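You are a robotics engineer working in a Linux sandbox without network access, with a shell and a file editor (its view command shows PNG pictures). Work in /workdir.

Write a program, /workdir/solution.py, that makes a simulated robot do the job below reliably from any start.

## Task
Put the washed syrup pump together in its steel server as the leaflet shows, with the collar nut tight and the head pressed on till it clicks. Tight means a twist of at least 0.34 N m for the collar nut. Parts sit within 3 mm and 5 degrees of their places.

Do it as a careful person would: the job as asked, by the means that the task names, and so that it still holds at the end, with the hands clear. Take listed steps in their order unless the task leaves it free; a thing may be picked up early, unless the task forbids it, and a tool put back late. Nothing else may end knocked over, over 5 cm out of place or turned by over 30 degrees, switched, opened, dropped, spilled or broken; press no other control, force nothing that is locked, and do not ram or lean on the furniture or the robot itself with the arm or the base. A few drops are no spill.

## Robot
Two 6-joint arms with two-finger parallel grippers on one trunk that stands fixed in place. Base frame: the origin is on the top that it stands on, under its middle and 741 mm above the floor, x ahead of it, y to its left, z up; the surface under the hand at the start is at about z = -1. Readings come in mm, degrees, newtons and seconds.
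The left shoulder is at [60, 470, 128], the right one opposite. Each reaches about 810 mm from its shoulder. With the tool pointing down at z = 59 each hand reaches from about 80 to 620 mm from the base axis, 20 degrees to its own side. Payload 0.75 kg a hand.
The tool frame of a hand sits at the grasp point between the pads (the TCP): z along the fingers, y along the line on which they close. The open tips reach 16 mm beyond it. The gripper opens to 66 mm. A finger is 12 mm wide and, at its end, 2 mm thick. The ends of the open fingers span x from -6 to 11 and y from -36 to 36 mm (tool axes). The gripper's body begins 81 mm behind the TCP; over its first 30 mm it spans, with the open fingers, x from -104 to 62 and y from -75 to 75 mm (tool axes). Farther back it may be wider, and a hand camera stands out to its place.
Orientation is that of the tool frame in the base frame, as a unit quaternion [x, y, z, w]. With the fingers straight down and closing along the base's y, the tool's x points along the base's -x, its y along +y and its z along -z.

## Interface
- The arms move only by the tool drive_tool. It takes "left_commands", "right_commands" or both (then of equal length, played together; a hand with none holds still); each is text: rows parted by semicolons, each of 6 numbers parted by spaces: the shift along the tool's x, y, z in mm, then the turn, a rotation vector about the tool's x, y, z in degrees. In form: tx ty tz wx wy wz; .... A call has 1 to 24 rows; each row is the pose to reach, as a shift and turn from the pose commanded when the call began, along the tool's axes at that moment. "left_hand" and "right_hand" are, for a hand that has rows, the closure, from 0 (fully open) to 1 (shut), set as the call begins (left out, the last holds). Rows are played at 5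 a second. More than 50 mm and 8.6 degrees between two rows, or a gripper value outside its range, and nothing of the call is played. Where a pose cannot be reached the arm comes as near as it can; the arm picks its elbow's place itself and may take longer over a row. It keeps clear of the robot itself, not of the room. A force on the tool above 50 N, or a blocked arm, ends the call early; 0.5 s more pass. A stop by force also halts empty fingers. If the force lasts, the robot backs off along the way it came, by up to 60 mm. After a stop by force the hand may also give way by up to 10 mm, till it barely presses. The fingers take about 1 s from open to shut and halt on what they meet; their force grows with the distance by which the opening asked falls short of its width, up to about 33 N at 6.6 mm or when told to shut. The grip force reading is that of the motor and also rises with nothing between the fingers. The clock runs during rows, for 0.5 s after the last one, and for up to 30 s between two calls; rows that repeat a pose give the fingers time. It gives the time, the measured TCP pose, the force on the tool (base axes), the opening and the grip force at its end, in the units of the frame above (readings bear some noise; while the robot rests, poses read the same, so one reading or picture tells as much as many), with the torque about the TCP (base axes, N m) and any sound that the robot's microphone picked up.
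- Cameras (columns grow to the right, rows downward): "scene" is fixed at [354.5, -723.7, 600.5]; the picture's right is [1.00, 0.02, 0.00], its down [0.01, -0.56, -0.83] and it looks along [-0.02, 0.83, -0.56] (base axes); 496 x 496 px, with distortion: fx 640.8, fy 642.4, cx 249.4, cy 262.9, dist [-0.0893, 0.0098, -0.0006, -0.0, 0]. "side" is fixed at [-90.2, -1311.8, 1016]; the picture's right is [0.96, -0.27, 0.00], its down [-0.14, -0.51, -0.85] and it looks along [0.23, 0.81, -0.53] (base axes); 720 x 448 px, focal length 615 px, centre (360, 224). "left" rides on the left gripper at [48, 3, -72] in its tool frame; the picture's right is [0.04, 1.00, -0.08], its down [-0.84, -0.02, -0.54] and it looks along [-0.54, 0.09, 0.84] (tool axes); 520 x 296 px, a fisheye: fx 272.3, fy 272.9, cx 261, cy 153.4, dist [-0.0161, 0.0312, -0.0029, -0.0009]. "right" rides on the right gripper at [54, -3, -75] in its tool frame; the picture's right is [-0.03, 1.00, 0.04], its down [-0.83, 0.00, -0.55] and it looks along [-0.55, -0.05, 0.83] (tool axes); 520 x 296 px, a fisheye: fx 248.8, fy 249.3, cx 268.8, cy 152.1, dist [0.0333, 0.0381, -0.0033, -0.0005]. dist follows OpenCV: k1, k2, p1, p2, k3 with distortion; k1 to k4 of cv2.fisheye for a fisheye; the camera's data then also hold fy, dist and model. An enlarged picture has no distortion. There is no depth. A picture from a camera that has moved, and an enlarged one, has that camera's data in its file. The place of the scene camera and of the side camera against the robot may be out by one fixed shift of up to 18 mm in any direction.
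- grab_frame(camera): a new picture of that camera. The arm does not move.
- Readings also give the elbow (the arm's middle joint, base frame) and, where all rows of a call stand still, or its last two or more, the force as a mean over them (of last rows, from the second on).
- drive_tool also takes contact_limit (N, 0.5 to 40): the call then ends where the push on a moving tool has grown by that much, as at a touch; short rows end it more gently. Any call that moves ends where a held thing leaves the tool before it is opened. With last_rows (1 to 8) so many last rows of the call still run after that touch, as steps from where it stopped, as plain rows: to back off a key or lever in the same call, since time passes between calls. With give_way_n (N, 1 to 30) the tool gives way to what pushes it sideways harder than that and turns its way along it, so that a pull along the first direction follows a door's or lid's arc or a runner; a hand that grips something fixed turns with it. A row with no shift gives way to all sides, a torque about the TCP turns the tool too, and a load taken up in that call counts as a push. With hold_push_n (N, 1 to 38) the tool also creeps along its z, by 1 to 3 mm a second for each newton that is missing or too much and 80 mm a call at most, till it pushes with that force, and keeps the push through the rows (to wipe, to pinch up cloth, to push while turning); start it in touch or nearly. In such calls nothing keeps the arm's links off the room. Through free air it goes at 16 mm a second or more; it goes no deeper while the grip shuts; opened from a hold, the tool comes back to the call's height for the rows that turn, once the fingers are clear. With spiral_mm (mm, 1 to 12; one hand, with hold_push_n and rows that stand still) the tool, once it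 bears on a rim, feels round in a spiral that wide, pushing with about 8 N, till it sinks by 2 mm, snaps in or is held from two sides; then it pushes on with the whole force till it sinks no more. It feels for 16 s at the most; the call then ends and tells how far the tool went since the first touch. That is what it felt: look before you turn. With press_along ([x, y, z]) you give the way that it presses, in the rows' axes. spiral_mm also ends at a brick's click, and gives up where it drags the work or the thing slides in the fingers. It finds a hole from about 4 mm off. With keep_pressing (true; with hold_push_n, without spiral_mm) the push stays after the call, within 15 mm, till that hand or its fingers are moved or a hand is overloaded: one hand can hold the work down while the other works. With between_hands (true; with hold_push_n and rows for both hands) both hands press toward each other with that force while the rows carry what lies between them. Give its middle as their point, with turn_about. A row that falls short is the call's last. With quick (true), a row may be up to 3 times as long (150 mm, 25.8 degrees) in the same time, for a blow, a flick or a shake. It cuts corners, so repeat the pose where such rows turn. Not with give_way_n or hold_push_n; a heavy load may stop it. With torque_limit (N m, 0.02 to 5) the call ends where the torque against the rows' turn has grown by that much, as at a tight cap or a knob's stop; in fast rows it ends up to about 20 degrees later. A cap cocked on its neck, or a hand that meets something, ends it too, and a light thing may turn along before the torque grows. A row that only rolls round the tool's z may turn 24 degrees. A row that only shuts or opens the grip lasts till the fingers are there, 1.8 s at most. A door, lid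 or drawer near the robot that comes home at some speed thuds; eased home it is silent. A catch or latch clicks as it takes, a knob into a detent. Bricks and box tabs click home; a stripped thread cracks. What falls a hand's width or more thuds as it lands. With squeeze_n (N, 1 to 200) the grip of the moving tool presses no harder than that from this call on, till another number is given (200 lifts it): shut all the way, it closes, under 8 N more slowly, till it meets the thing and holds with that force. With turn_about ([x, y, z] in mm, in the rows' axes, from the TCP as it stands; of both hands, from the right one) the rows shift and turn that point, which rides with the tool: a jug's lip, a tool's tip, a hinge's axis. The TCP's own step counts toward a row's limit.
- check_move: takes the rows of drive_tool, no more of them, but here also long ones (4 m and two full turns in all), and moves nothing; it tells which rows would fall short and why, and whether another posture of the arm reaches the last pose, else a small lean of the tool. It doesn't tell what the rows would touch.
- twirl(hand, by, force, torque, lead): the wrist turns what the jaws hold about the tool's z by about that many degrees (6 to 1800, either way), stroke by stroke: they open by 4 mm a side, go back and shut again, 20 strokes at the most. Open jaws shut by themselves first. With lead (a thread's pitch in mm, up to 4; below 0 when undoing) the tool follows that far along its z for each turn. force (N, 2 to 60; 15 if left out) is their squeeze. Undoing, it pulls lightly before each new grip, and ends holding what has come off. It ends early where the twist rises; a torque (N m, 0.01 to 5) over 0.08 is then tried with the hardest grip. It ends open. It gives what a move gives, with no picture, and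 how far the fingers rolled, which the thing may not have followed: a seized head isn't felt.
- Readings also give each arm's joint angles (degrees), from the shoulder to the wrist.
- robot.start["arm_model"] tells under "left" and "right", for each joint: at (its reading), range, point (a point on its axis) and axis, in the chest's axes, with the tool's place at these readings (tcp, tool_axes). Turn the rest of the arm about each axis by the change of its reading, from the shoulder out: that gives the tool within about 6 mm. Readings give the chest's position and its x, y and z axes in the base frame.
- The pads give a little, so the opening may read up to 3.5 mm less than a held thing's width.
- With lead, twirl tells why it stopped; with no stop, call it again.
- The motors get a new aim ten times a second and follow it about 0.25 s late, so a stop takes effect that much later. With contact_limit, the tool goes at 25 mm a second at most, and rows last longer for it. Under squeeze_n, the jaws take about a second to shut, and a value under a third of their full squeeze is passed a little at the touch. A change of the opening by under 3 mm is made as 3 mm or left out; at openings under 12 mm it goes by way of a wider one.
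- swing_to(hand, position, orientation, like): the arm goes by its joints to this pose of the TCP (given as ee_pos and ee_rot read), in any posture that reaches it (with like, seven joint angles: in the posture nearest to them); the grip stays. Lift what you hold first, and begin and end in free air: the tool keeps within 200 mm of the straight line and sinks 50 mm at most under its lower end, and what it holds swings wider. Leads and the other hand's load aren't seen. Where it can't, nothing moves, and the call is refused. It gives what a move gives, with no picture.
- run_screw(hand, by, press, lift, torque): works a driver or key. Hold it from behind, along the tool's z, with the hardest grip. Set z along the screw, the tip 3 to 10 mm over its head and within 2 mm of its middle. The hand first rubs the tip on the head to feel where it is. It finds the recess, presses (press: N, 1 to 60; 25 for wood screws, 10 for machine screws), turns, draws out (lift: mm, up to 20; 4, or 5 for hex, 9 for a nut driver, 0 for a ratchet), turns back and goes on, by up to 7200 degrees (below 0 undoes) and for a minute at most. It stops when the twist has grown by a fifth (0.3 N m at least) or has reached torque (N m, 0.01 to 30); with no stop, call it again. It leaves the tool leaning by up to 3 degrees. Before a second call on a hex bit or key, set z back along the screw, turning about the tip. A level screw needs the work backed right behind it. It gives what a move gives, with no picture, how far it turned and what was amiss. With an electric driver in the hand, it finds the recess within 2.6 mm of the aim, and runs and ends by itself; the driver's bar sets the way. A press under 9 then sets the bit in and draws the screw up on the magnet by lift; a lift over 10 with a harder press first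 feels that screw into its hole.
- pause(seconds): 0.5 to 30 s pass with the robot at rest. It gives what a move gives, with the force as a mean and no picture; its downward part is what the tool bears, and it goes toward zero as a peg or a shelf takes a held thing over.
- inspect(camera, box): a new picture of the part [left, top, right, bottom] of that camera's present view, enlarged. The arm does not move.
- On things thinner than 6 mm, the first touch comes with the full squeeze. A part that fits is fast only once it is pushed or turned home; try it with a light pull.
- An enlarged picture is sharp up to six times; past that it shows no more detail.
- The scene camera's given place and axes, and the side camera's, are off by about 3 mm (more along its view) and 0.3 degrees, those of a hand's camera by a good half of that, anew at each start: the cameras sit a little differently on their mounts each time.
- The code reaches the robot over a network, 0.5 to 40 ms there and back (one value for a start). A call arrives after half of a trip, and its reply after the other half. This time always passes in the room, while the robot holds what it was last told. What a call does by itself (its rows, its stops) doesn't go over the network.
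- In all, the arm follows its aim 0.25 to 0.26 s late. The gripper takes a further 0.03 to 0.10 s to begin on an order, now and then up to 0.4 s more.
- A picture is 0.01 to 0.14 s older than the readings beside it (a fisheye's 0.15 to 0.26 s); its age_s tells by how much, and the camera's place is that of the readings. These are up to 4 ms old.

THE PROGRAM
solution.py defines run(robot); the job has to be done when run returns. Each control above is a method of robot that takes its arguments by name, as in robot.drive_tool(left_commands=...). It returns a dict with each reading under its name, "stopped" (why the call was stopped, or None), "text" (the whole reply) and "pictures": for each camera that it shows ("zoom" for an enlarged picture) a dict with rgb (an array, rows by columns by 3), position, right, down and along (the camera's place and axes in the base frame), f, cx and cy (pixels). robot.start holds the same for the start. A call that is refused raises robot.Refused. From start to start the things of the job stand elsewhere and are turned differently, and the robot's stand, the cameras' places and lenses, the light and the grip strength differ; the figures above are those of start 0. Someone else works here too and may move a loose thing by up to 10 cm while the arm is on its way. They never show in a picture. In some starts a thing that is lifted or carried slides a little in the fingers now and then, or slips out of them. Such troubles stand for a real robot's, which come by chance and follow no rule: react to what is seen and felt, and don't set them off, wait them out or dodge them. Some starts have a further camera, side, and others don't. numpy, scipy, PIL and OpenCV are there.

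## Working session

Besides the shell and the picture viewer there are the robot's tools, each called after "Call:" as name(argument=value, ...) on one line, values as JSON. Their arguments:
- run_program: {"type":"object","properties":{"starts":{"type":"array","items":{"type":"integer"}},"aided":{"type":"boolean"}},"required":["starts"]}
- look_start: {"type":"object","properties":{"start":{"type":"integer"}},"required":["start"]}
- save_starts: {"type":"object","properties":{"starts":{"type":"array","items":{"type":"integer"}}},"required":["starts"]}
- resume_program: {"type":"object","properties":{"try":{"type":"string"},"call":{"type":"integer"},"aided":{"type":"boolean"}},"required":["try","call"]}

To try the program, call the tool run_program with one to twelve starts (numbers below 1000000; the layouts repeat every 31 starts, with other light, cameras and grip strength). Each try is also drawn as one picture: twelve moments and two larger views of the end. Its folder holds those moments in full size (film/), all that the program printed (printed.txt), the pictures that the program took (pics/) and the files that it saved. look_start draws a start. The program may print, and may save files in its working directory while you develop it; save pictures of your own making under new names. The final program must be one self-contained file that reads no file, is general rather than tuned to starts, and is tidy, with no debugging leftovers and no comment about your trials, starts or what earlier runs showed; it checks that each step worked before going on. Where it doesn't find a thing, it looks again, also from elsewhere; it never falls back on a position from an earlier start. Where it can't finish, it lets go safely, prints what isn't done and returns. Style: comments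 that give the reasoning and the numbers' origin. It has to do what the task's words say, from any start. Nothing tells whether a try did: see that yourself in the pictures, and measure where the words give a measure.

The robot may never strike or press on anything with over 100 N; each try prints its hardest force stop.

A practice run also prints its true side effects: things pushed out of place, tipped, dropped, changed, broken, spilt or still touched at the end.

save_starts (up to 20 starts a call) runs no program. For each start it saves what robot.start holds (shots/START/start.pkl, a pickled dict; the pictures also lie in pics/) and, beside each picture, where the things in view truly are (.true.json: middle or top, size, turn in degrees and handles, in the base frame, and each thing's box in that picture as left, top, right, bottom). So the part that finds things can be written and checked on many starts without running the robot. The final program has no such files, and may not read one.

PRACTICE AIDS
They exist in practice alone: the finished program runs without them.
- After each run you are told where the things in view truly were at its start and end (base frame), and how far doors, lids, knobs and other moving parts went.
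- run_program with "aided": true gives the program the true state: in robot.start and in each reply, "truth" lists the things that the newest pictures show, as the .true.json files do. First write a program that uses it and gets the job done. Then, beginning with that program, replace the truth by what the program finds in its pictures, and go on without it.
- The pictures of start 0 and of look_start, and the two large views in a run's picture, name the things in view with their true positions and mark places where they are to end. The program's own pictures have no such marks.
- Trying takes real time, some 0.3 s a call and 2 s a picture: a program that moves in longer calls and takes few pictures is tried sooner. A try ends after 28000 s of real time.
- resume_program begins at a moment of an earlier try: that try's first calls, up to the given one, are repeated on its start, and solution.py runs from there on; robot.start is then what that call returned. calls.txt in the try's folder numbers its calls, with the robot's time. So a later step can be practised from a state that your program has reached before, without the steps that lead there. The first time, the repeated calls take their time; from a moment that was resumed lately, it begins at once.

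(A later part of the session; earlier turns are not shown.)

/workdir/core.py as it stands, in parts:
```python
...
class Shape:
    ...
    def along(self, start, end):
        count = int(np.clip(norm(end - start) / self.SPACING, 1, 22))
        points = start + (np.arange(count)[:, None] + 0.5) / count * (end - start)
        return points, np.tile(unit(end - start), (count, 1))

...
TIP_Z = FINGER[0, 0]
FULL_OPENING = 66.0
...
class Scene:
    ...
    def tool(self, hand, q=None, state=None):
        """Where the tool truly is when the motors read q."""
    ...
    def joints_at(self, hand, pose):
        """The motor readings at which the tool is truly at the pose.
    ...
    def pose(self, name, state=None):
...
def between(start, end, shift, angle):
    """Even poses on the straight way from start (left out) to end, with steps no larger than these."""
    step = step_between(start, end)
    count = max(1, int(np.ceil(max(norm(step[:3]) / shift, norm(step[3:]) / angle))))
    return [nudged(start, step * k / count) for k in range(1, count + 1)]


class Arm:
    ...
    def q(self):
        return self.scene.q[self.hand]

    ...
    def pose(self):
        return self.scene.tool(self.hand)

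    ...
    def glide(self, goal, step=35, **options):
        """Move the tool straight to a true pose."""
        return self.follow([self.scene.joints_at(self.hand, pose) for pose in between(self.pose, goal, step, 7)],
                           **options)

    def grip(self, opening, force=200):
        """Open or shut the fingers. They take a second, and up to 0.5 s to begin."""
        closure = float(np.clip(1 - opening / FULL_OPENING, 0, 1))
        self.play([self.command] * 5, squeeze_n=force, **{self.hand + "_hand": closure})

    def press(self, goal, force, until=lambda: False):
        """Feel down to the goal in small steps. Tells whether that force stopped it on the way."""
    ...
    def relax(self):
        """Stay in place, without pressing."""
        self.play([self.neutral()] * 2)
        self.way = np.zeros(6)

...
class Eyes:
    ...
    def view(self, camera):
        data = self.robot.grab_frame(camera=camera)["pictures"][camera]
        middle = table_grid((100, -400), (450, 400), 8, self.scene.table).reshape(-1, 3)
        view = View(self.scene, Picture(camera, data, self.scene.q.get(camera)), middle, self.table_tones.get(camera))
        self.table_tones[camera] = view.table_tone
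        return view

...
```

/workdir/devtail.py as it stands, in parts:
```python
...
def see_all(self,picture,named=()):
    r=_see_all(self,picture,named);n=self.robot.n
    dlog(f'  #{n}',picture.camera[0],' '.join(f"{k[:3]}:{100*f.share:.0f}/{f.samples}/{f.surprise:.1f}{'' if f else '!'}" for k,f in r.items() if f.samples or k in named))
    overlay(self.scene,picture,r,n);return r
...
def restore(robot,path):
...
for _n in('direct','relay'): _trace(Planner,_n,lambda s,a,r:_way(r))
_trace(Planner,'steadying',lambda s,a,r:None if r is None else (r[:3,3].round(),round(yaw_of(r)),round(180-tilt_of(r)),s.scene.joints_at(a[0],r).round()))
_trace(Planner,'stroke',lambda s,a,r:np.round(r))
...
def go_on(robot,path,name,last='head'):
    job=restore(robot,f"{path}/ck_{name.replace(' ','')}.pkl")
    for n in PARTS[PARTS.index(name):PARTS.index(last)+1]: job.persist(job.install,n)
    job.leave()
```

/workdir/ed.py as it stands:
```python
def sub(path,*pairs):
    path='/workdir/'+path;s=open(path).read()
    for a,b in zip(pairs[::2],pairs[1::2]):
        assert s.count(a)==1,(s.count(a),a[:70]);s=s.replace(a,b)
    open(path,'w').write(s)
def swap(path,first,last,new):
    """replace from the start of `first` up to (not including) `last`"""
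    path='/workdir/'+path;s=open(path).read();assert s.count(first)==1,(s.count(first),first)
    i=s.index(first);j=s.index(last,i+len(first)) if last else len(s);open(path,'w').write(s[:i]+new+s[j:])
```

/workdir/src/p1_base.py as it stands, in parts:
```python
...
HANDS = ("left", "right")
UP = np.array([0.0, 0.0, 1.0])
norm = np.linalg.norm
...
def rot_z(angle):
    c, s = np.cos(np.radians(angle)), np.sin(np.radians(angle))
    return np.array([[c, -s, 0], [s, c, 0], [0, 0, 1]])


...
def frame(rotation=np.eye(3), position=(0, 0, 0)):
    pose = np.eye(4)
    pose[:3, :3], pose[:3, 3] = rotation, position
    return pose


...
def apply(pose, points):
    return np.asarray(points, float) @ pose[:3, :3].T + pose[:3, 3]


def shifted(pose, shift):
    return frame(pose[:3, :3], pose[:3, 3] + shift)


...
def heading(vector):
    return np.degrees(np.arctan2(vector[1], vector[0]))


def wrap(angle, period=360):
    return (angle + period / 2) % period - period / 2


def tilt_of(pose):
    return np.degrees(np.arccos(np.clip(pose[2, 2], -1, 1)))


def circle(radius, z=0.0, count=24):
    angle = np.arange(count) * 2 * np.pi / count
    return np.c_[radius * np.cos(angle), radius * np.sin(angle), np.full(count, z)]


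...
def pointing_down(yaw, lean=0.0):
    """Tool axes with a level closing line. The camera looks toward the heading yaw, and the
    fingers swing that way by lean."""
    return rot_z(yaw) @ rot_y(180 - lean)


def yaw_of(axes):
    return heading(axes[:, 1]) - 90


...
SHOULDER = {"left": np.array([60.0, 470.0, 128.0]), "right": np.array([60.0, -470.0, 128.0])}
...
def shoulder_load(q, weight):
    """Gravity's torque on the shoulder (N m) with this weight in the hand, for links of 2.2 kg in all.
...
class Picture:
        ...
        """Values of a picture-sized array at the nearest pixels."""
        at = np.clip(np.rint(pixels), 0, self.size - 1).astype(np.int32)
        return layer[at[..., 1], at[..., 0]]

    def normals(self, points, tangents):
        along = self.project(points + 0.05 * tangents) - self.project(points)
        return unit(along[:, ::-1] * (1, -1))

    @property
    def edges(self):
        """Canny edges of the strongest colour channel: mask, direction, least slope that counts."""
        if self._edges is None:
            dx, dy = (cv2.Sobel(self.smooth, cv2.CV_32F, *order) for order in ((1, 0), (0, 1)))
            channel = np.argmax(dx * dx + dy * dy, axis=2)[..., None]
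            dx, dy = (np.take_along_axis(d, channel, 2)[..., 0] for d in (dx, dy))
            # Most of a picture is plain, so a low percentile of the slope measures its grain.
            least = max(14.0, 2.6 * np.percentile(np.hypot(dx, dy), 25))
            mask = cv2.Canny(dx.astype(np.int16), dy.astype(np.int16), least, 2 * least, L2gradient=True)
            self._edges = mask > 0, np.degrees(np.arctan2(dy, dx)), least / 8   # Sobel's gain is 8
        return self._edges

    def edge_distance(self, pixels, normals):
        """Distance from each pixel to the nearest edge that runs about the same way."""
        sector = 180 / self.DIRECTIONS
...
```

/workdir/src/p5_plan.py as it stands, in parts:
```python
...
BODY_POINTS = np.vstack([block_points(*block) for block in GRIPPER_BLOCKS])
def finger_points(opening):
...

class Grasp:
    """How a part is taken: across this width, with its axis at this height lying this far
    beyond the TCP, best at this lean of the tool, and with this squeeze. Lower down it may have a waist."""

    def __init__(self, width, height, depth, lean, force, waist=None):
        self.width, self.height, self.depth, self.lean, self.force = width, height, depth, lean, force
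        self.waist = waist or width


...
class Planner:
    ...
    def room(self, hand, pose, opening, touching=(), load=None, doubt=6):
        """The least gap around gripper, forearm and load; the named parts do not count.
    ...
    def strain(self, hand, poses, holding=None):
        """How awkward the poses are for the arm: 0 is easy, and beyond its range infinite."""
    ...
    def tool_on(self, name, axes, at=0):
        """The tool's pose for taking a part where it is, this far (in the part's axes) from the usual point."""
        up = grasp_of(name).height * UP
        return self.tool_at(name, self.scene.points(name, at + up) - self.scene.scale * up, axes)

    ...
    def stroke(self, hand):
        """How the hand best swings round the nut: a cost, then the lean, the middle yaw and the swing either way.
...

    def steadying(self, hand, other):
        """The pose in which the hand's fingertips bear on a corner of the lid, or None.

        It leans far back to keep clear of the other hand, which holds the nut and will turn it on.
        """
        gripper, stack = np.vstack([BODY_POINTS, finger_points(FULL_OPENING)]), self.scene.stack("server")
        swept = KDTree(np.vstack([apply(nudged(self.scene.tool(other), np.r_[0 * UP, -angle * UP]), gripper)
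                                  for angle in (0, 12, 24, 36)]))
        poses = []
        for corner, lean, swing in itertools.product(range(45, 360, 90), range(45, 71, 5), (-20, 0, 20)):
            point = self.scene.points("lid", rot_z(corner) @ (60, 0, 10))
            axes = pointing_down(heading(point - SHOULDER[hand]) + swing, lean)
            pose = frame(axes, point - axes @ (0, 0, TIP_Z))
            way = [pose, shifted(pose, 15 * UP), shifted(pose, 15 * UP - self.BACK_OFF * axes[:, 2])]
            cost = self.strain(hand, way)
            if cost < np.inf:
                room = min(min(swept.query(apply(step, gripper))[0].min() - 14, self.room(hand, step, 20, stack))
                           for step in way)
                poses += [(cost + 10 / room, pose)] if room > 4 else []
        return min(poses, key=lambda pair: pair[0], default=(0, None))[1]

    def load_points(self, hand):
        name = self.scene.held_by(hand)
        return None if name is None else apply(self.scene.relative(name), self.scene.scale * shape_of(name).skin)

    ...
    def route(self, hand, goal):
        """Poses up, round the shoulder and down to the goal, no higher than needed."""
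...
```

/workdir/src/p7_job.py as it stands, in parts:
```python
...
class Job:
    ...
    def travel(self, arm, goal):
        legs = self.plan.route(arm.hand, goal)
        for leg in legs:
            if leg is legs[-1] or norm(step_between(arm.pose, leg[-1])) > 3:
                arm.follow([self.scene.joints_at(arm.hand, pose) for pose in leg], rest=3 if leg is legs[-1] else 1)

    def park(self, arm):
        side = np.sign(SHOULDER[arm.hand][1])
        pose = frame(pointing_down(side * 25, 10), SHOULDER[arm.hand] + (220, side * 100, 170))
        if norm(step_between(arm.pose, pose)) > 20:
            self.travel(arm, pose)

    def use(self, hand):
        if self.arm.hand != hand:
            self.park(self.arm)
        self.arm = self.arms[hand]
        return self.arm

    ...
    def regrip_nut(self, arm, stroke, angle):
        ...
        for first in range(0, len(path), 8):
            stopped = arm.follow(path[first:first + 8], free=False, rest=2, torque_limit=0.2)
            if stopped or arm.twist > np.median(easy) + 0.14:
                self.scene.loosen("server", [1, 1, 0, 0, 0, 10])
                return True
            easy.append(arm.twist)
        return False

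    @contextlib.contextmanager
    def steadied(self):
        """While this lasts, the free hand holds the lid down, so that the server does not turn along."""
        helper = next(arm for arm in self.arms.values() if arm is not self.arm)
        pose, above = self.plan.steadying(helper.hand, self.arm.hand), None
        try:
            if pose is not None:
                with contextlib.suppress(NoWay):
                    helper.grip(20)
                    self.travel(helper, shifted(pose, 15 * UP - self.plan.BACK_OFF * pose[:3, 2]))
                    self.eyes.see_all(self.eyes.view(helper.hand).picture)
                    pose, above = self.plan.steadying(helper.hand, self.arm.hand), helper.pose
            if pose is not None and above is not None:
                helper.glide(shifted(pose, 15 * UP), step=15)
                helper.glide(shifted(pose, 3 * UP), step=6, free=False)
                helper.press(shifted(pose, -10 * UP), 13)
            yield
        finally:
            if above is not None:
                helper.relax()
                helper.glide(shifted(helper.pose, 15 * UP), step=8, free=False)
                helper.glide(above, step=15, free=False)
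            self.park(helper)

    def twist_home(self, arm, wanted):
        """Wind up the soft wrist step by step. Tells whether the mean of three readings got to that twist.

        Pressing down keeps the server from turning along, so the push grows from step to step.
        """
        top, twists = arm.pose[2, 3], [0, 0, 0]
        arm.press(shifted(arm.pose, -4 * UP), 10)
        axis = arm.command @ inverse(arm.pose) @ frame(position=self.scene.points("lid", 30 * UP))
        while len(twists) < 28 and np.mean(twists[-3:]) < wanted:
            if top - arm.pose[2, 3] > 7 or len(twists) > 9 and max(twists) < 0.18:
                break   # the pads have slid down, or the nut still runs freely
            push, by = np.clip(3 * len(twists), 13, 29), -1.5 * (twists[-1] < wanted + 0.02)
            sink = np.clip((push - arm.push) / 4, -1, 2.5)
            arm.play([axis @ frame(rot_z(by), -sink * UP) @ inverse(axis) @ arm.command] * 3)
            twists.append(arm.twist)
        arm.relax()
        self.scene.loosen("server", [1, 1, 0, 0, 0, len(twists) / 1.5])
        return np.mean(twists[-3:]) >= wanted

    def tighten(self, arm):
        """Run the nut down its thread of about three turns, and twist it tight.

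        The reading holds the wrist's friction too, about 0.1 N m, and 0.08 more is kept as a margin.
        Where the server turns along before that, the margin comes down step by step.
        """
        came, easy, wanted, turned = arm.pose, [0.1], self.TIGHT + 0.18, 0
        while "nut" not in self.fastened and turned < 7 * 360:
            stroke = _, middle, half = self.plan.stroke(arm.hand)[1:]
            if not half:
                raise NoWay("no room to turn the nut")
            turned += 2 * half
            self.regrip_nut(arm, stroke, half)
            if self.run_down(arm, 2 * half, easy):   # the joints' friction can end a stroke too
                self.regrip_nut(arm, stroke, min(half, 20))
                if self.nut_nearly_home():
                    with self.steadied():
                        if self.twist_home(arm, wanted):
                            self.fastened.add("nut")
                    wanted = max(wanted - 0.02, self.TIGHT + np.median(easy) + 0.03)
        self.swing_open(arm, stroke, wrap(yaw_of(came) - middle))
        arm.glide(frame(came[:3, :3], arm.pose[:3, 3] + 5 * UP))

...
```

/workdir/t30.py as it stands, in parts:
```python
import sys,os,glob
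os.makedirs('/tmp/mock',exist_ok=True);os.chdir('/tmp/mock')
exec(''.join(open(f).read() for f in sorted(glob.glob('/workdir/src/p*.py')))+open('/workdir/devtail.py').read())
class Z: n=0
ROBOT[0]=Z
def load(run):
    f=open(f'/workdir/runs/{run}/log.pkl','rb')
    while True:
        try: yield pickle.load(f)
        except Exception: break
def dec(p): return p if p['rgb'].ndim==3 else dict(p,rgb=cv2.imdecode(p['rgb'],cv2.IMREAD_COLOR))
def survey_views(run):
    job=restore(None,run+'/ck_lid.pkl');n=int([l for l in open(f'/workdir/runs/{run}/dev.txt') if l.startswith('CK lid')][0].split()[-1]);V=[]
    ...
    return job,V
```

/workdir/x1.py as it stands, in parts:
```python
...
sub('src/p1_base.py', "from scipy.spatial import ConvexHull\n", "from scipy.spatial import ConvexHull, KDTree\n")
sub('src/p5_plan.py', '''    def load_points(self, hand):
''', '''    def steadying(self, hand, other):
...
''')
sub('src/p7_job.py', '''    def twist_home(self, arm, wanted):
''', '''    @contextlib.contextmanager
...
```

```bash
cd /workdir && cat > t69.py <<'EOF'
"""steadying poses at the ring checkpoint"""
exec(open('/workdir/t30.py').read())
for d in sorted(sum([glob.glob(f'/workdir/runs/{p}*/ck_ring.pkl') for p in sys.argv[1:]],[])):
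    run=d.split('/')[-2]
    job=restore(None,run+'/ck_ring.pkl');sc=job.scene
    job.plan.most_load=10.8
    t=time.process_time()
    h=min(HANDS,key=lambda h:job.plan.stroke(h)[0]);o=[k for k in HANDS if k!=h][0]
    _,lean,mid,half=job.plan.stroke(h)
    sc.q[h]=sc.joints_at(h,job.plan.tool_on('nut',pointing_down(mid+min(20,half),lean)))
    side=np.sign(SHOULDER[o][1]);sc.q[o]=sc.joints_at(o,frame(pointing_down(side * 25, 10), SHOULDER[o] + (220, side * 100, 170)))
    t=time.process_time()
    p=job.plan.steadying(o,h);t=time.process_time()-t;info=''
    if p is not None:
        try:
            legs=job.plan.route(o,shifted(p,15*UP-45*p[:3,2]))
            G=np.vstack([BODY_POINTS,finger_points(66)]);T=KDTree(apply(sc.tool(h),G))
            info=('top',round(legs[1][-1][2,3]),'gap',round(min(T.query(apply(s,G))[0].min() for l in legs for s in l)),round(T.query(apply(p,G))[0].min()))
        except Trouble as e: info=e
    print(run,int(run.split('start')[1])%31,sc.pose('server')[:2,3].round(),h,lean,None if p is None else (round(180-tilt_of(p)),sc.joints_at(o,p).round(),round(shoulder_load(sc.joints_at(o,p),0),1)),info,f'{t:.1f}s')
EOF
python3 t69.py 047 048 050 043
```

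```text
043_start124 0 [ 213. -219.] right 0 None  0.6s
043_start128 4 [467. 322.] left 0 None  0.1s
043_start131 7 [457. -24.] right 26 (65, array([ -61.,   23.,  108.,  113.,   30., -126.]), np.float64(6.3)) ('top', 131, 'gap', 34, 36) 0.6s
043_start134 10 [ 390. -129.] right 0 (55, array([-71.,  30.,  86.,  63.,  27., -74.]), np.float64(7.6)) ('top', 148, 'gap', 26, 24) 0.7s
043_start137 13 [434.  38.] left 10 None  0.7s
043_start138 14 [420.  60.] left 5 (55, array([ 67.,  24.,  99., -80.,  26.,  89.]), np.float64(6.8)) ('top', 344, 'gap', 24, 25) 0.7s
043_start139 15 [363. 195.] left 0 (55, array([ 76.,  40.,  71., -55.,  26.,  69.]), np.float64(8.5)) ('top', 338, 'gap', 20, 25) 0.6s
043_start141 17 [439.  72.] left 32 None  0.7s
043_start142 18 [369. 158.] left 0 (55, array([ 73.,  33.,  83., -64.,  25.,  74.]), np.float64(7.9)) ('top', 344, 'gap', 24, 26) 0.7s
047_start189 3 [408. -52.] right 0 (55, array([-67.,  21., 103.,  81.,  25., -95.]), np.float64(6.5)) ('top', 146, 'gap', 30, 26) 0.6s
047_start217 0 [ 213. -218.] right 0 None  0.6s
047_start224 7 [457. -26.] right 26 (65, array([ -61.,   23.,  108.,  113.,   30., -126.]), np.float64(6.3)) ('top', 133, 'gap', 34, 36) 0.6s
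047_start226 9 [ 404. -159.] right 0 (55, array([-55.,  36.,  79., -57.,  23.,  75.]), np.float64(8.1)) ('top', 141, 'gap', 37, 21) 0.6s
047_start227 10 [ 391. -125.] right 0 (55, array([-71.,  30.,  85.,  61.,  27., -72.]), np.float64(7.6)) ('top', 150, 'gap', 25, 24) 0.7s
047_start230 13 [430. 142.] left 0 (55, array([ 69.,  36.,  78., -62.,  26.,  75.]), np.float64(8.1)) ('top', 317, 'gap', 27, 28) 0.6s
047_start231 14 [422.  61.] left 5 (55, array([ 67.,  24.,  99., -79.,  26.,  90.]), np.float64(6.8)) ('top', 343, 'gap', 24, 25) 0.7s
047_start233 16 [392.  34.] left 5 (60, array([  47.,   17.,  114.,  105.,   25., -124.]), np.float64(5.8)) ('top', 364, 'gap', 32, 32) 0.6s
047_start235 18 [369. 151.] left 0 (55, array([ 73.,  33.,  84., -66.,  25.,  77.]), np.float64(7.8)) ('top', 341, 'gap', 24, 26) 0.7s
048_start230 13 [443.  50.] left 10 (60, array([  44.,   25.,  100.,   90.,   25., -106.]), np.float64(6.8)) ('top', 337, 'gap', 25, 31) 0.7s
048_start250 2 [ 458. -239.] right 32 (65, array([-54.,  56.,  47., -59.,  28.,  68.]), np.float64(9.6)) ('top', 131, 'gap', 60, 37) 0.2s
048_start253 5 [ 244. -391.] right 0 None  0.1s
048_start255 7 [456. -22.] right 20 (55, array([-60.,  22., 102.,  78.,  24., -91.]), np.float64(6.6)) ('top', 142, 'gap', 36, 32) 0.6s
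048_start256 8 [373.  34.] left 0 (55, array([ 68.,  16., 112., -86.,  24., 109.]), np.float64(5.9)) ('top', 342, 'gap', 26, 25) 0.6s
048_start259 11 [417. -96.] right 0 (55, array([-68.,  29.,  89.,  69.,  27., -83.]), np.float64(7.4)) ('top', 143, 'gap', 26, 24) 0.8s
048_start263 15 [358. 201.] left 0 (55, array([ 75.,  40.,  72., -55.,  26.,  70.]), np.float64(8.5)) ('top', 338, 'gap', 25, 26) 0.6s
048_start265 17 [438.  71.] left 5 (55, array([ 64.,  27.,  94., -72.,  24.,  88.]), np.float64(7.2)) ('top', 190, 'gap', 10, 25) 0.7s
048_start267 19 [391.   5.] left 10 (60, array([  45.,   14.,  119.,  105.,   28., -127.]), np.float64(5.4)) ('top', 236, 'gap', 31, 35) 0.5s
050_start279 0 [ 215. -220.] right 0 None  0.6s
050_start280 1 [361.  54.] left 0 (55, array([ 72.,  18., 110., -86.,  23., 101.]), np.float64(6.1)) ('top', 142, 'gap', 25, 26) 0.6s
050_start285 6 [ 444. -165.] right 0 (65, array([-48.,  42.,  72., -83.,  27.,  92.]), np.float64(8.5)) ('top', 135, 'gap', 51, 22) 0.5s
```

```bash
cd /workdir && cat > x2.py <<'EOF'
from ed import *
swap('src/p5_plan.py', "    def steadying(self, hand, other):", "    def load_points(self, hand):", '''    @contextlib.contextmanager
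    def minding(self, obstacle):
        self.fixtures.append(obstacle)
        try:
            yield
        finally:
            self.fixtures.pop()

    def steadying(self, hand):
        """Poses by which the fingertips come to bear on a corner of the lid, or None.

        The hand leans far back, so that the other one has room at the nut.
        """
        ways, stack = [], self.scene.stack("server")
        for corner, lean, swing in itertools.product(range(45, 360, 90), range(35, 71, 5), range(-36, 37, 12)):
            point = self.scene.points("lid", rot_z(corner) @ (62, 0, 10))
            axes = pointing_down(heading(point - SHOULDER[hand]) + swing, lean)
            pose = frame(axes, point - axes @ (0, 0, TIP_Z))
            way = [shifted(pose, 15 * UP - self.BACK_OFF * axes[:, 2]), shifted(pose, 15 * UP), pose]
            cost = self.strain(hand, way)
            if cost < np.inf and (room := min(self.room(hand, pose, 0, stack) for pose in way)) > 6:
                ways.append((cost + 30 / room, way))
        return min(ways, key=lambda pair: pair[0], default=(0, None))[1]

''')
sub('src/p5_plan.py', '''class Grasp:
''', '''class TurningHand:
    """The room that a gripper takes while it turns the nut on by up to 24 degrees from this pose."""

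    def __init__(self, pose):
        points = np.vstack([BODY_POINTS, finger_points(FULL_OPENING)])
        self.tree = KDTree(np.vstack([apply(frame(rot_z(-angle) @ pose[:3, :3], pose[:3, 3]), points)
                                      for angle in (0, 8, 16, 24)]))

    def distance(self, points):
        return self.tree.query(points, distance_upper_bound=70)[0] - 4   # the points lie some mm apart


class Grasp:
''')
sub('devtail.py', "None if r is None else (r[:3,3].round(),round(yaw_of(r)),round(180-tilt_of(r)),s.scene.joints_at(a[0],r).round()))", "r and (r[2][:3,3].round(),round(yaw_of(r[2])),round(180-tilt_of(r[2])),s.scene.joints_at(a[0],r[2]).round()))")
EOF
python3 x2.py; cat > t69.py <<'EOF'
"""steadying poses at the ring checkpoint"""
exec(open('/workdir/t30.py').read())
seen=set()
for d in sorted(sum([glob.glob(f'/workdir/runs/{p}*/ck_ring.pkl') for p in sys.argv[1:]],[]))[::-1]:
    run=d.split('/')[-2];L=int(run.split('start')[1])%31
    if L in seen: continue
    seen.add(L)
    job=restore(None,run+'/ck_ring.pkl');sc=job.scene
    job.plan.most_load=10.8
    h=min(HANDS,key=lambda h:job.plan.stroke(h)[0]);o=[k for k in HANDS if k!=h][0]
    _,lean,mid,half=job.plan.stroke(h)
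    print(run,L,sc.pose('server')[:2,3].round(),h,lean,round(wrap(mid-heading(sc.pose('server')[:3,3]-SHOULDER[h]))),half)
    for ang in (20,50,-10,-40):
      if not -half+15<=ang<=half: continue
      sc.q[h]=sc.joints_at(h,job.plan.tool_on('nut',pointing_down(mid+ang,lean)))
      side=np.sign(SHOULDER[o][1]);sc.q[o]=sc.joints_at(o,frame(pointing_down(side * 25, 10), SHOULDER[o] + (220, side * 100, 170)))
      t=time.process_time()
      with job.plan.minding(TurningHand(sc.tool(h))):
        w=job.plan.steadying(o);t=time.process_time()-t;info=''
        if w:
            p=w[2]
            try:
                legs=job.plan.route(o,w[0])
                G=np.vstack([BODY_POINTS,finger_points(0)]);T=job.plan.fixtures[-1].tree
                info=('top',round(legs[1][-1][2,3]),'gap',round(min(T.query(apply(s,G))[0].min() for l in legs for s in l)),round(T.query(apply(p,G))[0].min()))
            except Trouble as e: info=e
      print('   ',ang,w and (round(180-tilt_of(p)),sc.joints_at(o,p).round().tolist(),round(float(shoulder_load(sc.joints_at(o,p),0)),1)),info,f'{t:.1f}s')
EOF
python3 t69.py 047 048 050 043 045
```

```text
050_start285 6 [ 444. -165.] right 0 0 90
    20 (60, [-73.0, 53.0, 49.0, 58.0, 49.0, -79.0], 9.2) ('top', 315, 'gap', 26, 31) 1.3s
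    50 (60, [-73.0, 53.0, 49.0, 58.0, 49.0, -79.0], 9.2) ('top', 315, 'gap', 25, 28) 1.2s
    -10 (55, [-73.0, 54.0, 43.0, 48.0, 52.0, -70.0], 9.4) ('top', 269, 'gap', 38, 36) 1.1s
    -40 (55, [-73.0, 54.0, 43.0, 48.0, 52.0, -70.0], 9.4) ('top', 244, 'gap', 32, 34) 1.1s
050_start280 1 [361.  54.] left 0 0 90
    20 (55, [77.0, 23.0, 102.0, -75.0, 40.0, 101.0], 6.4) ('top', 292, 'gap', 21, 27) 2.1s
    50 (55, [77.0, 23.0, 102.0, -75.0, 40.0, 101.0], 6.4) ('top', 267, 'gap', 28, 31) 1.9s
    -10 (55, [77.0, 23.0, 102.0, -75.0, 40.0, 101.0], 6.4) ('top', 417, 'gap', 20, 26) 2.0s
    -40 (70, [80.0, 26.0, 108.0, -101.0, 49.0, 128.0], 6.1) no clear way for the right hand 1.8s
050_start279 0 [ 215. -220.] right 0 0 90
    20 (60, [-83.0, 31.0, 88.0, 79.0, 16.0, -88.0], 7.6) ('top', 318, 'gap', 24, 22) 1.7s
    50 None  1.7s
    -10 (55, [-83.0, 31.0, 84.0, 48.0, 18.0, -58.0], 7.8) ('top', 147, 'gap', 40, 26) 1.7s
    -40 (70, [-59.0, 46.0, 67.0, -87.0, 47.0, 104.0], 8.6) ('top', 133, 'gap', 52, 33) 1.6s
048_start267 19 [391.   5.] left 10 0 75.0
    20 (55, [44.0, 14.0, 115.0, 84.0, 28.0, -109.0], 5.6) ('top', 241, 'gap', 24, 28) 1.9s
    50 (60, [39.0, 19.0, 111.0, 83.0, 44.0, -118.0], 5.8) ('top', 361, 'gap', 19, 28) 1.7s
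    -10 (65, [73.0, 21.0, 113.0, -97.0, 47.0, 126.0], 5.7) ('top', 331, 'gap', 27, 30) 1.8s
    -40 (65, [77.0, 28.0, 100.0, -93.0, 45.0, 118.0], 6.7) ('top', 381, 'gap', 16, 24) 1.9s
048_start265 17 [438.  71.] left 5 0 90
    20 (55, [69.0, 32.0, 86.0, -66.0, 42.0, 94.0], 7.5) ('top', 265, 'gap', 18, 25) 2.0s
    50 (55, [69.0, 32.0, 86.0, -66.0, 42.0, 94.0], 7.5) ('top', 415, 'gap', 31, 32) 1.9s
    -10 (55, [65.0, 28.0, 93.0, -71.0, 28.0, 91.0], 7.2) ('top', 290, 'gap', 21, 27) 2.0s
    -40 (65, [71.0, 33.0, 91.0, -87.0, 44.0, 115.0], 7.3) ('top', 330, 'gap', 34, 31) 2.0s
048_start263 15 [358. 201.] left 0 0 90
    20 (55, [77.0, 41.0, 70.0, -57.0, 30.0, 74.0], 8.5) ('top', 313, 'gap', 19, 27) 1.3s
    50 (55, [80.0, 46.0, 60.0, -58.0, 44.0, 81.0], 8.8) ('top', 313, 'gap', 33, 31) 1.2s
    -10 (55, [77.0, 41.0, 70.0, -57.0, 30.0, 74.0], 8.5) ('top', 363, 'gap', 21, 26) 1.3s
    -40 (70, [82.0, 46.0, 70.0, -88.0, 44.0, 109.0], 8.5) ('top', 373, 'gap', 29, 29) 1.1s
048_start259 11 [417. -96.] right 0 0 90
    20 (55, [-73.0, 34.0, 81.0, 66.0, 45.0, -90.0], 7.7) ('top', 393, 'gap', 23, 27) 2.0s
    50 (55, [-73.0, 34.0, 81.0, 66.0, 45.0, -90.0], 7.7) ('top', 393, 'gap', 22, 27) 1.9s
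    -10 (55, [-73.0, 34.0, 81.0, 66.0, 45.0, -90.0], 7.7) ('top', 268, 'gap', 30, 30) 1.8s
    -40 (50, [-72.0, 35.0, 77.0, 56.0, 47.0, -80.0], 7.9) ('top', 247, 'gap', 30, 29) 1.7s
048_start256 8 [373.  34.] left 0 0 90
    20 (55, [74.0, 21.0, 104.0, -73.0, 42.0, 109.0], 6.2) ('top', 417, 'gap', 19, 26) 1.8s
    50 (55, [74.0, 21.0, 104.0, -73.0, 42.0, 109.0], 6.2) ('top', 342, 'gap', 26, 29) 1.8s
    -10 (55, [74.0, 21.0, 104.0, -73.0, 42.0, 109.0], 6.2) ('top', 417, 'gap', 18, 25) 1.9s
    -40 (70, [77.0, 24.0, 110.0, -100.0, 51.0, 136.0], 5.9) no clear way for the right hand 2.0s
048_start255 7 [456. -22.] right 20 0 60.0
    20 (55, [-42.0, 23.0, 100.0, -78.0, 29.0, 101.0], 6.7) ('top', 142, 'gap', 44, 28) 1.9s
    50 (55, [-65.0, 27.0, 94.0, 69.0, 42.0, -94.0], 6.9) ('top', 142, 'gap', 43, 29) 1.8s
    -10 (60, [-32.0, 35.0, 82.0, -76.0, 44.0, 104.0], 7.7) ('top', 138, 'gap', 54, 28) 1.7s
    -40 (65, [-31.0, 36.0, 85.0, -86.0, 45.0, 113.0], 7.6) ('top', 133, 'gap', 48, 30) 1.8s
048_start253 5 [ 244. -391.] right 0 0 90
    20 None  0.4s
    50 None  0.4s
    -10 None  0.3s
    -40 None  0.3s
048_start250 2 [ 458. -239.] right 32 -8 82.5
    20 (55, [-60.0, 54.0, 44.0, 0.0, 27.0, -0.0], 9.6) ('top', 141, 'gap', 42, 26) 0.4s
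    50 (55, [-60.0, 54.0, 44.0, 0.0, 27.0, -0.0], 9.6) ('top', 141, 'gap', 54, 29) 0.5s
    -10 (65, [-53.0, 58.0, 44.0, -60.0, 33.0, 70.0], 9.6) ('top', 131, 'gap', 33, 26) 0.5s
    -40 (70, [-52.0, 57.0, 48.0, -75.0, 31.0, 85.0], 9.5) ('top', 127, 'gap', 31, 27) 0.5s
048_start230 13 [443.  50.] left 10 0 75.0
    20 (55, [43.0, 26.0, 96.0, 69.0, 29.0, -88.0], 7.0) ('top', 342, 'gap', 27, 28) 1.9s
    50 (60, [73.0, 35.0, 83.0, -79.0, 43.0, 103.0], 7.7) ('top', 412, 'gap', 17, 31) 1.9s
    -10 (60, [73.0, 35.0, 83.0, -79.0, 43.0, 103.0], 7.7) ('top', 412, 'gap', 14, 28) 1.8s
    -40 (60, [73.0, 35.0, 83.0, -79.0, 43.0, 103.0], 7.7) ('top', 337, 'gap', 22, 28) 1.8s
047_start235 18 [369. 151.] left 0 0 90
    20 (55, [78.0, 38.0, 74.0, -65.0, 43.0, 85.0], 8.1) ('top', 341, 'gap', 21, 28) 1.7s
    50 (55, [78.0, 38.0, 74.0, -65.0, 43.0, 85.0], 8.1) ('top', 341, 'gap', 34, 33) 1.6s
    -10 (55, [78.0, 38.0, 74.0, -65.0, 43.0, 85.0], 8.1) ('top', 341, 'gap', 20, 27) 1.6s
    -40 (70, [80.0, 39.0, 82.0, -95.0, 46.0, 115.0], 7.8) ('top', 352, 'gap', 32, 31) 1.6s
047_start233 16 [392.  34.] left 5 0 90
    20 (60, [41.0, 22.0, 106.0, 85.0, 42.0, -117.0], 6.2) ('top', 364, 'gap', 21, 28) 1.8s
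    50 (60, [73.0, 22.0, 106.0, -83.0, 42.0, 111.0], 6.2) ('top', 339, 'gap', 16, 29) 1.7s
    -10 (60, [73.0, 22.0, 106.0, -83.0, 42.0, 111.0], 6.2) ('top', 389, 'gap', 21, 27) 1.8s
    -40 (70, [78.0, 33.0, 93.0, -95.0, 46.0, 119.0], 7.1) no clear way for the right hand 1.8s
047_start231 14 [422.  61.] left 5 0 90
    20 (55, [72.0, 29.0, 91.0, -73.0, 45.0, 94.0], 7.1) ('top', 343, 'gap', 18, 26) 1.9s
    50 (55, [72.0, 29.0, 91.0, -73.0, 45.0, 94.0], 7.1) ('top', 343, 'gap', 30, 32) 1.9s
    -10 (55, [72.0, 29.0, 91.0, -73.0, 45.0, 94.0], 7.1) ('top', 343, 'gap', 21, 26) 2.0s
    -40 (65, [74.0, 30.0, 96.0, -93.0, 47.0, 114.0], 6.9) ('top', 334, 'gap', 35, 29) 2.0s
047_start227 10 [ 391. -125.] right 0 0 90
    20 (55, [-75.0, 35.0, 76.0, 62.0, 46.0, -83.0], 7.9) ('top', 375, 'gap', 23, 27) 1.6s
    50 (55, [-75.0, 35.0, 76.0, 62.0, 46.0, -83.0], 7.9) ('top', 375, 'gap', 22, 27) 1.6s
    -10 (55, [-75.0, 35.0, 76.0, 62.0, 46.0, -83.0], 7.9) ('top', 375, 'gap', 31, 30) 1.6s
    -40 (50, [-71.0, 32.0, 80.0, 48.0, 35.0, -62.0], 7.8) ('top', 154, 'gap', 32, 29) 1.6s
047_start226 9 [ 404. -159.] right 0 0 90
    20 (70, [-78.0, 56.0, 50.0, 79.0, 44.0, -90.0], 9.3) ('top', 427, 'gap', 21, 27) 1.4s
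    50 (70, [-78.0, 56.0, 50.0, 79.0, 44.0, -90.0], 9.3) ('top', 427, 'gap', 17, 23) 1.3s
    -10 (65, [-78.0, 57.0, 46.0, 68.0, 45.0, -80.0], 9.4) ('top', 407, 'gap', 26, 31) 1.2s
    -40 (65, [-78.0, 57.0, 46.0, 68.0, 45.0, -80.0], 9.4) ('top', 407, 'gap', 26, 29) 1.2s
047_start189 3 [408. -52.] right 0 0 90
    20 (55, [-72.0, 25.0, 95.0, 73.0, 43.0, -99.0], 6.8) ('top', 421, 'gap', 21, 27) 2.0s
    50 (60, [-73.0, 26.0, 98.0, 83.0, 44.0, -109.0], 6.7) ('top', 316, 'gap', 22, 31) 1.9s
    -10 (55, [-72.0, 25.0, 95.0, 73.0, 43.0, -99.0], 6.8) ('top', 271, 'gap', 24, 29) 1.8s
    -40 (50, [-68.0, 22.0, 98.0, 62.0, 30.0, -80.0], 6.7) ('top', 150, 'gap', 37, 30) 1.7s
045_start198 12 [ 390. -161.] right 0 0 90
    20 (55, [-72.0, 34.0, 80.0, 58.0, 30.0, -78.0], 7.9) ('top', 148, 'gap', 42, 26) 1.5s
    50 (60, [-76.0, 39.0, 75.0, 67.0, 44.0, -94.0], 8.1) ('top', 419, 'gap', 30, 31) 1.5s
    -10 (55, [-72.0, 34.0, 80.0, 58.0, 30.0, -78.0], 7.9) ('top', 148, 'gap', 42, 28) 1.5s
    -40 (50, [-71.0, 35.0, 76.0, 44.0, 34.0, -65.0], 8.1) ('top', 152, 'gap', 41, 29) 1.4s
045_start190 4 [467. 320.] left 0 0 90
    20 None  0.3s
    50 None  0.3s
    -10 None  0.4s
    -40 None  0.3s
```

```bash
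cd /workdir && cat > x3.py <<'EOF'
from ed import *
swap('src/p5_plan.py', "    def steadying(self, hand):", "    def load_points(self, hand):", '''    def steadying(self, hand):
        """Poses by which the fingertips come from afar to bear on a corner of the lid, or None.

        The hand leans far back there, so that the other one has room at the nut.
        """
        ways, stack = [], self.scene.stack("server")
        corners = self.scene.points("lid", circle(62, 10, 8)[1::2])
        for corner, lean, swing in itertools.product(corners, range(40, 71, 5), range(-36, 37, 12)):
            outward = corner - SHOULDER[hand]
            axes = pointing_down(heading(outward) + swing, lean)
            over = frame(axes, corner - axes @ (0, 0, TIP_Z) + 15 * UP)
            afar = frame(pointing_down(heading(outward) + swing, 35), over[:3, 3] - 140 * axes[:, 2] - 30 * UP)
            way = [afar, *between(afar, over, 30, 7), shifted(over, -15 * UP)]
            cost = self.strain(hand, way[-1:]) + norm(outward) / 100
            if cost < np.inf and (room := min(self.room(hand, pose, 0, stack) for pose in way)) > 6:
                ways.append((cost + self.strain(hand, way) + 40 / room, way))
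        cost, way = min(ways, key=lambda pair: pair[0], default=(np.inf, None))
        return way if cost < np.inf else None

''')
sub('devtail.py', "r and (r[2][:3,3].round(),round(yaw_of(r[2])),round(180-tilt_of(r[2])),s.scene.joints_at(a[0],r[2]).round()))", "r and (r[-1][:3,3].round(),round(yaw_of(r[-1])),round(180-tilt_of(r[-1])),s.scene.joints_at(a[0],r[-1]).round()))")
sub('t69.py','p=w[2]','p=w[-1]','(20,50,-10,-40)','(20,-10)')
EOF
python3 x3.py; python3 t69.py 047 048 050 043 045
```

```text
050_start285 6 [ 444. -165.] right 0 0 90
    20 (60, [-73.0, 53.0, 49.0, 58.0, 49.0, -79.0], 9.2) ('top', 157, 'gap', 77, 31) 1.9s
    -10 (55, [-73.0, 54.0, 43.0, 48.0, 52.0, -70.0], 9.4) ('top', 169, 'gap', 75, 36) 1.8s
050_start280 1 [361.  54.] left 0 0 90
    20 (55, [77.0, 23.0, 102.0, -75.0, 40.0, 101.0], 6.4) ('top', 166, 'gap', 79, 27) 2.9s
    -10 (55, [77.0, 23.0, 102.0, -75.0, 40.0, 101.0], 6.4) ('top', 166, 'gap', 50, 26) 2.9s
050_start279 0 [ 215. -220.] right 0 0 90
    20 None  2.6s
    -10 (60, [-70.0, 34.0, 83.0, -78.0, 31.0, 92.0], 7.8) ('top', 160, 'gap', 67, 22) 2.6s
048_start267 19 [391.   5.] left 10 0 75.0
    20 (55, [44.0, 14.0, 115.0, 84.0, 28.0, -109.0], 5.6) ('top', 190, 'gap', 80, 28) 2.7s
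    -10 (65, [73.0, 21.0, 113.0, -97.0, 47.0, 126.0], 5.7) ('top', 142, 'gap', 53, 30) 2.7s
048_start265 17 [438.  71.] left 5 0 90
    20 (55, [69.0, 32.0, 86.0, -66.0, 42.0, 94.0], 7.5) ('top', 164, 'gap', 85, 25) 3.0s
    -10 (55, [65.0, 28.0, 93.0, -71.0, 28.0, 91.0], 7.2) ('top', 164, 'gap', 81, 27) 3.4s
048_start263 15 [358. 201.] left 0 0 90
    20 (55, [77.0, 41.0, 70.0, -57.0, 30.0, 74.0], 8.5) ('top', 312, 'gap', 101, 27) 2.1s
    -10 (55, [77.0, 41.0, 70.0, -57.0, 30.0, 74.0], 8.5) ('top', 312, 'gap', 98, 26) 2.0s
048_start259 11 [417. -96.] right 0 0 90
    20 (55, [-73.0, 34.0, 81.0, 66.0, 45.0, -90.0], 7.7) ('top', 168, 'gap', 78, 27) 3.2s
    -10 (55, [-73.0, 34.0, 81.0, 66.0, 45.0, -90.0], 7.7) ('top', 168, 'gap', 84, 30) 3.1s
048_start256 8 [373.  34.] left 0 0 90
    20 (55, [74.0, 21.0, 104.0, -73.0, 42.0, 109.0], 6.2) ('top', 341, 'gap', 100, 26) 3.0s
    -10 (55, [74.0, 21.0, 104.0, -73.0, 42.0, 109.0], 6.2) ('top', 341, 'gap', 94, 25) 3.0s
048_start255 7 [456. -22.] right 20 0 60.0
    20 (55, [-42.0, 23.0, 100.0, -78.0, 29.0, 101.0], 6.7) ('top', 167, 'gap', 83, 28) 3.1s
    -10 (60, [-32.0, 35.0, 82.0, -76.0, 44.0, 104.0], 7.7) ('top', 155, 'gap', 91, 28) 2.9s
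048_start253 5 [ 244. -391.] right 0 0 90
    20 None  0.1s
    -10 None  0.1s
048_start250 2 [ 458. -239.] right 32 -8 82.5
    20 (55, [-60.0, 54.0, 44.0, 0.0, 27.0, -0.0], 9.6) ('top', 165, 'gap', 104, 26) 0.5s
    -10 (65, [-53.0, 58.0, 44.0, -60.0, 33.0, 70.0], 9.6) ('top', 142, 'gap', 108, 26) 0.5s
048_start230 13 [443.  50.] left 10 0 75.0
    20 (55, [43.0, 26.0, 96.0, 69.0, 29.0, -88.0], 7.0) ('top', 316, 'gap', 88, 28) 3.1s
    -10 (60, [73.0, 35.0, 83.0, -79.0, 43.0, 103.0], 7.7) ('top', 230, 'gap', 76, 28) 3.4s
047_start235 18 [369. 151.] left 0 0 90
    20 (55, [78.0, 38.0, 74.0, -65.0, 43.0, 85.0], 8.1) ('top', 340, 'gap', 104, 28) 2.9s
    -10 (55, [78.0, 38.0, 74.0, -65.0, 43.0, 85.0], 8.1) ('top', 340, 'gap', 103, 27) 2.9s
047_start233 16 [392.  34.] left 5 0 90
    20 (60, [41.0, 22.0, 106.0, 85.0, 42.0, -117.0], 6.2) ('top', 332, 'gap', 67, 28) 3.1s
    -10 (60, [73.0, 22.0, 106.0, -83.0, 42.0, 111.0], 6.2) ('top', 332, 'gap', 98, 27) 3.1s
047_start231 14 [422.  61.] left 5 0 90
    20 (55, [72.0, 29.0, 91.0, -73.0, 45.0, 94.0], 7.1) ('top', 343, 'gap', 98, 26) 3.8s
    -10 (55, [72.0, 29.0, 91.0, -73.0, 45.0, 94.0], 7.1) ('top', 343, 'gap', 102, 26) 3.8s
047_start227 10 [ 391. -125.] right 0 0 90
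    20 (55, [-75.0, 35.0, 76.0, 62.0, 46.0, -83.0], 7.9) ('top', 174, 'gap', 75, 27) 3.1s
    -10 (55, [-75.0, 35.0, 76.0, 62.0, 46.0, -83.0], 7.9) ('top', 174, 'gap', 83, 30) 3.0s
047_start226 9 [ 404. -159.] right 0 0 90
    20 (70, [-78.0, 56.0, 50.0, 79.0, 44.0, -90.0], 9.3) ('top', 130, 'gap', 41, 27) 2.6s
    -10 (65, [-78.0, 57.0, 46.0, 68.0, 45.0, -80.0], 9.4) ('top', 142, 'gap', 45, 31) 2.3s
047_start189 3 [408. -52.] right 0 0 90
    20 (55, [-72.0, 25.0, 95.0, 73.0, 43.0, -99.0], 6.8) ('top', 170, 'gap', 79, 27) 3.3s
    -10 (55, [-72.0, 25.0, 95.0, 73.0, 43.0, -99.0], 6.8) ('top', 170, 'gap', 86, 29) 3.4s
045_start198 12 [ 390. -161.] right 0 0 90
    20 (55, [-72.0, 34.0, 80.0, 58.0, 30.0, -78.0], 7.9) ('top', 173, 'gap', 97, 26) 2.7s
    -10 (55, [-72.0, 34.0, 80.0, 58.0, 30.0, -78.0], 7.9) ('top', 173, 'gap', 103, 28) 2.6s
045_start190 4 [467. 320.] left 0 0 90
    20 None  0.1s
    -10 None  0.1s
```

```bash
cd /workdir && cat > x4.py <<'EOF'
from ed import *
swap('src/p7_job.py', "    @contextlib.contextmanager\n    def steadied(self):", "    def twist_home(self, arm, wanted):", '''    def approach_lid(self, arm):
        """Go to where the way to the lid's corner begins, and tell that way. A look may show the server turned."""
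        for _ in range(2):
            if way := self.plan.steadying(arm.hand):
                arm.grip(0)
                self.travel(arm, way[0])
                self.eyes.see_all(self.eyes.view(arm.hand).picture)
        return way

    @contextlib.contextmanager
    def steadied(self):
        """While this lasts, the idle hand holds the lid down if it can, so that the server does not turn along."""
        arm, way = self.idle_arm, None
        with self.plan.minding(TurningHand(self.arm.pose)):
            try:
                with contextlib.suppress(NoWay):
                    way = self.approach_lid(arm)
                if way:
                    arm.glide(way[-3], step=25)
                    self.eyes.see_all(self.eyes.view(arm.hand).picture)
                    arm.glide(way[-2], step=12)
                    arm.glide(shifted(way[-1], 3 * UP), step=6, free=False)
                    arm.press(shifted(way[-1], -10 * UP), 13)
                yield
            finally:
                if way:
                    arm.relax()
                    arm.glide(shifted(arm.pose, 15 * UP), step=8, free=False)
                    arm.glide(way[0], step=20)
                self.park(arm)

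    def twisting_angle(self, stroke):
        """From where in the stroke to twist the nut home, so that the idle hand has room."""
        lean, middle, half = stroke
        for angle in np.clip((-10, 50, 20), 20 - half, half):
            with self.plan.minding(TurningHand(self.plan.tool_on("nut", pointing_down(middle + angle, lean)))):
                if self.plan.steadying(self.idle_arm.hand):
                    break
        return angle

''')
sub('src/p7_job.py', "self.regrip_nut(arm, stroke, min(half, 20))", "self.regrip_nut(arm, stroke, self.twisting_angle(stroke))",
'''    def use(self, hand):
        if self.arm.hand != hand:
            self.park(self.arm)
        self.arm = self.arms[hand]
''','''    @property
    def idle_arm(self):
        return next(arm for arm in self.arms.values() if arm is not self.arm)

    def use(self, hand):
        self.park(self.idle_arm if self.arm.hand == hand else self.arm)
        self.arm = self.arms[hand]
''', "np.clip((-10, 50, 20), 20 - half, half)", "np.clip((20, -10, 50), 20 - half, half)")
EOF
python3 x4.py; python3 mock.py 050_start285; grep -n "steadying\|RANGE" /tmp/mock/dev.txt; grep "CK nut" runs/050_start285/dev.txt runs/048_start230/dev.txt runs/045_start193/dev.txt; cat > e16.py <<'EOF'
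def run(robot): go_on(robot,'050_start285','nut','nut')
EOF
python3 build.py e16.py
```

```text
DONE calls 565 cpu 105 z 88.0 off [0. 0.] tilt 0.0 yaw 0.0
050_start285 bad 0 t 106 relays ['lid', 'spr'] ['right [ 7.  0. 36. 90.]', 'left [inf  0.  0.  0.]', 'right [ 7.  0. 36. 90.]', 'right [ 7.  0. 36. 90.]', 'right [ 7.  0. 36. 90.]', 'right [ 7.  0. 36. 90.]', 'right [ 7.  0. 36. 90.]', 'right [ 7.  0. 36. 90.]'] ['left 9.7', 'right 9.8'] 10.8
195:#392 steadying left (array([ 359., -161.,  104.]), -40, 55, array([-71.,  48.,  55.,  44.,  38., -61.])) 
198:#398 steadying left (array([ 359., -161.,  104.]), -40, 55, array([-71.,  48.,  55.,  44.,  38., -61.])) 
200:#403 steadying left (array([ 359., -161.,  104.]), -40, 55, array([-71.,  48.,  55.,  44.,  38., -61.])) 
runs/050_start285/dev.txt:CK nut call 404
runs/048_start230/dev.txt:CK nut call 391
runs/045_start193/dev.txt:CK nut call 365
```

Call:
resume_program(try="050_start285", call=404, aided=true)

```text
start 285: the program ran to its end; ended at 1092 s after 344 calls; force stops 0; side effects: none; picture: runs/051_start285/film.png
truly, at the start (base frame, mm): syrup server middle [416.0, -204.0, 43.0], turned -78.0 degrees; server lid middle [285.0, 200.0, 9.0], turned -1.0 degrees; pump cylinder middle [439.0, -37.0, 44.0], turned -106.0 degrees; valve ball middle [284.0, -303.0, 1.0], turned -89.0 degrees; pump spring middle [456.0, 229.0, 16.0], turned 146.0 degrees; pump plunger middle [226.0, 48.0, 45.0], turned 72.0 degrees; portion ring middle [224.0, -265.0, 1.0], turned -176.0 degrees; valve ball middle [501.0, -94.0, 1.0], turned 75.0 degrees; collar nut middle [391.0, -353.0, 5.0], turned -83.0 degrees; pump head middle [324.0, 63.0, 9.0], turned -164.0 degrees; ball rest middle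 [267.0, -64.0, -2.0], turned -86.0 degrees; leaflet middle [554.0, -539.0, 128.0], turned -90.0 degrees; scrap tray middle [298.0, -401.0, 5.0], turned -62.0 degrees; letter tile middle [344.0, 315.0, 2.0], turned -40.0 degrees; letter tile middle [268.0, 333.0, 2.0], turned -134.0 degrees; leaflet middle [678.0, -65.0, 128.0], turned -90.0 degrees
truly, at the end (base frame, mm): syrup server middle [427.0, -193.0, 43.0], turned -142.0 degrees; server lid middle [427.0, -193.0, 98.0], turned -143.0 degrees; pump cylinder middle [427.0, -193.0, 72.0], turned 174.0 degrees; valve ball middle [427.0, -193.0, 34.0], turned -84.0 degrees; pump spring middle [428.0, -194.0, 56.0], turned -19.0 degrees; pump plunger middle [427.0, -193.0, 128.0], turned -28.0 degrees; portion ring middle [224.0, -265.0, 1.0], turned -176.0 degrees; valve ball middle [501.0, -94.0, 1.0], turned 75.0 degrees; collar nut middle [427.0, -193.0, 114.0], turned -2.0 degrees; pump head middle [324.0, 63.0, 9.0], turned -164.0 degrees; letter tile middle [324.0, 466.0, 2.0], turned -77.0 degrees; letter tile middle [210.0, 465.0, 2.0], turned -129.0 degrees; letter board middle [352.0, 703.0, 2.0], turned -89.0 degrees; letter tile middle [253.0, 419.0, 2.0], turned -35.0 degrees; scrap tray middle [298.0, -401.0, 5.0], turned -62.0 degrees; letter tile middle [419.0, 458.0, 2.0], turned -54.0 degrees
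```

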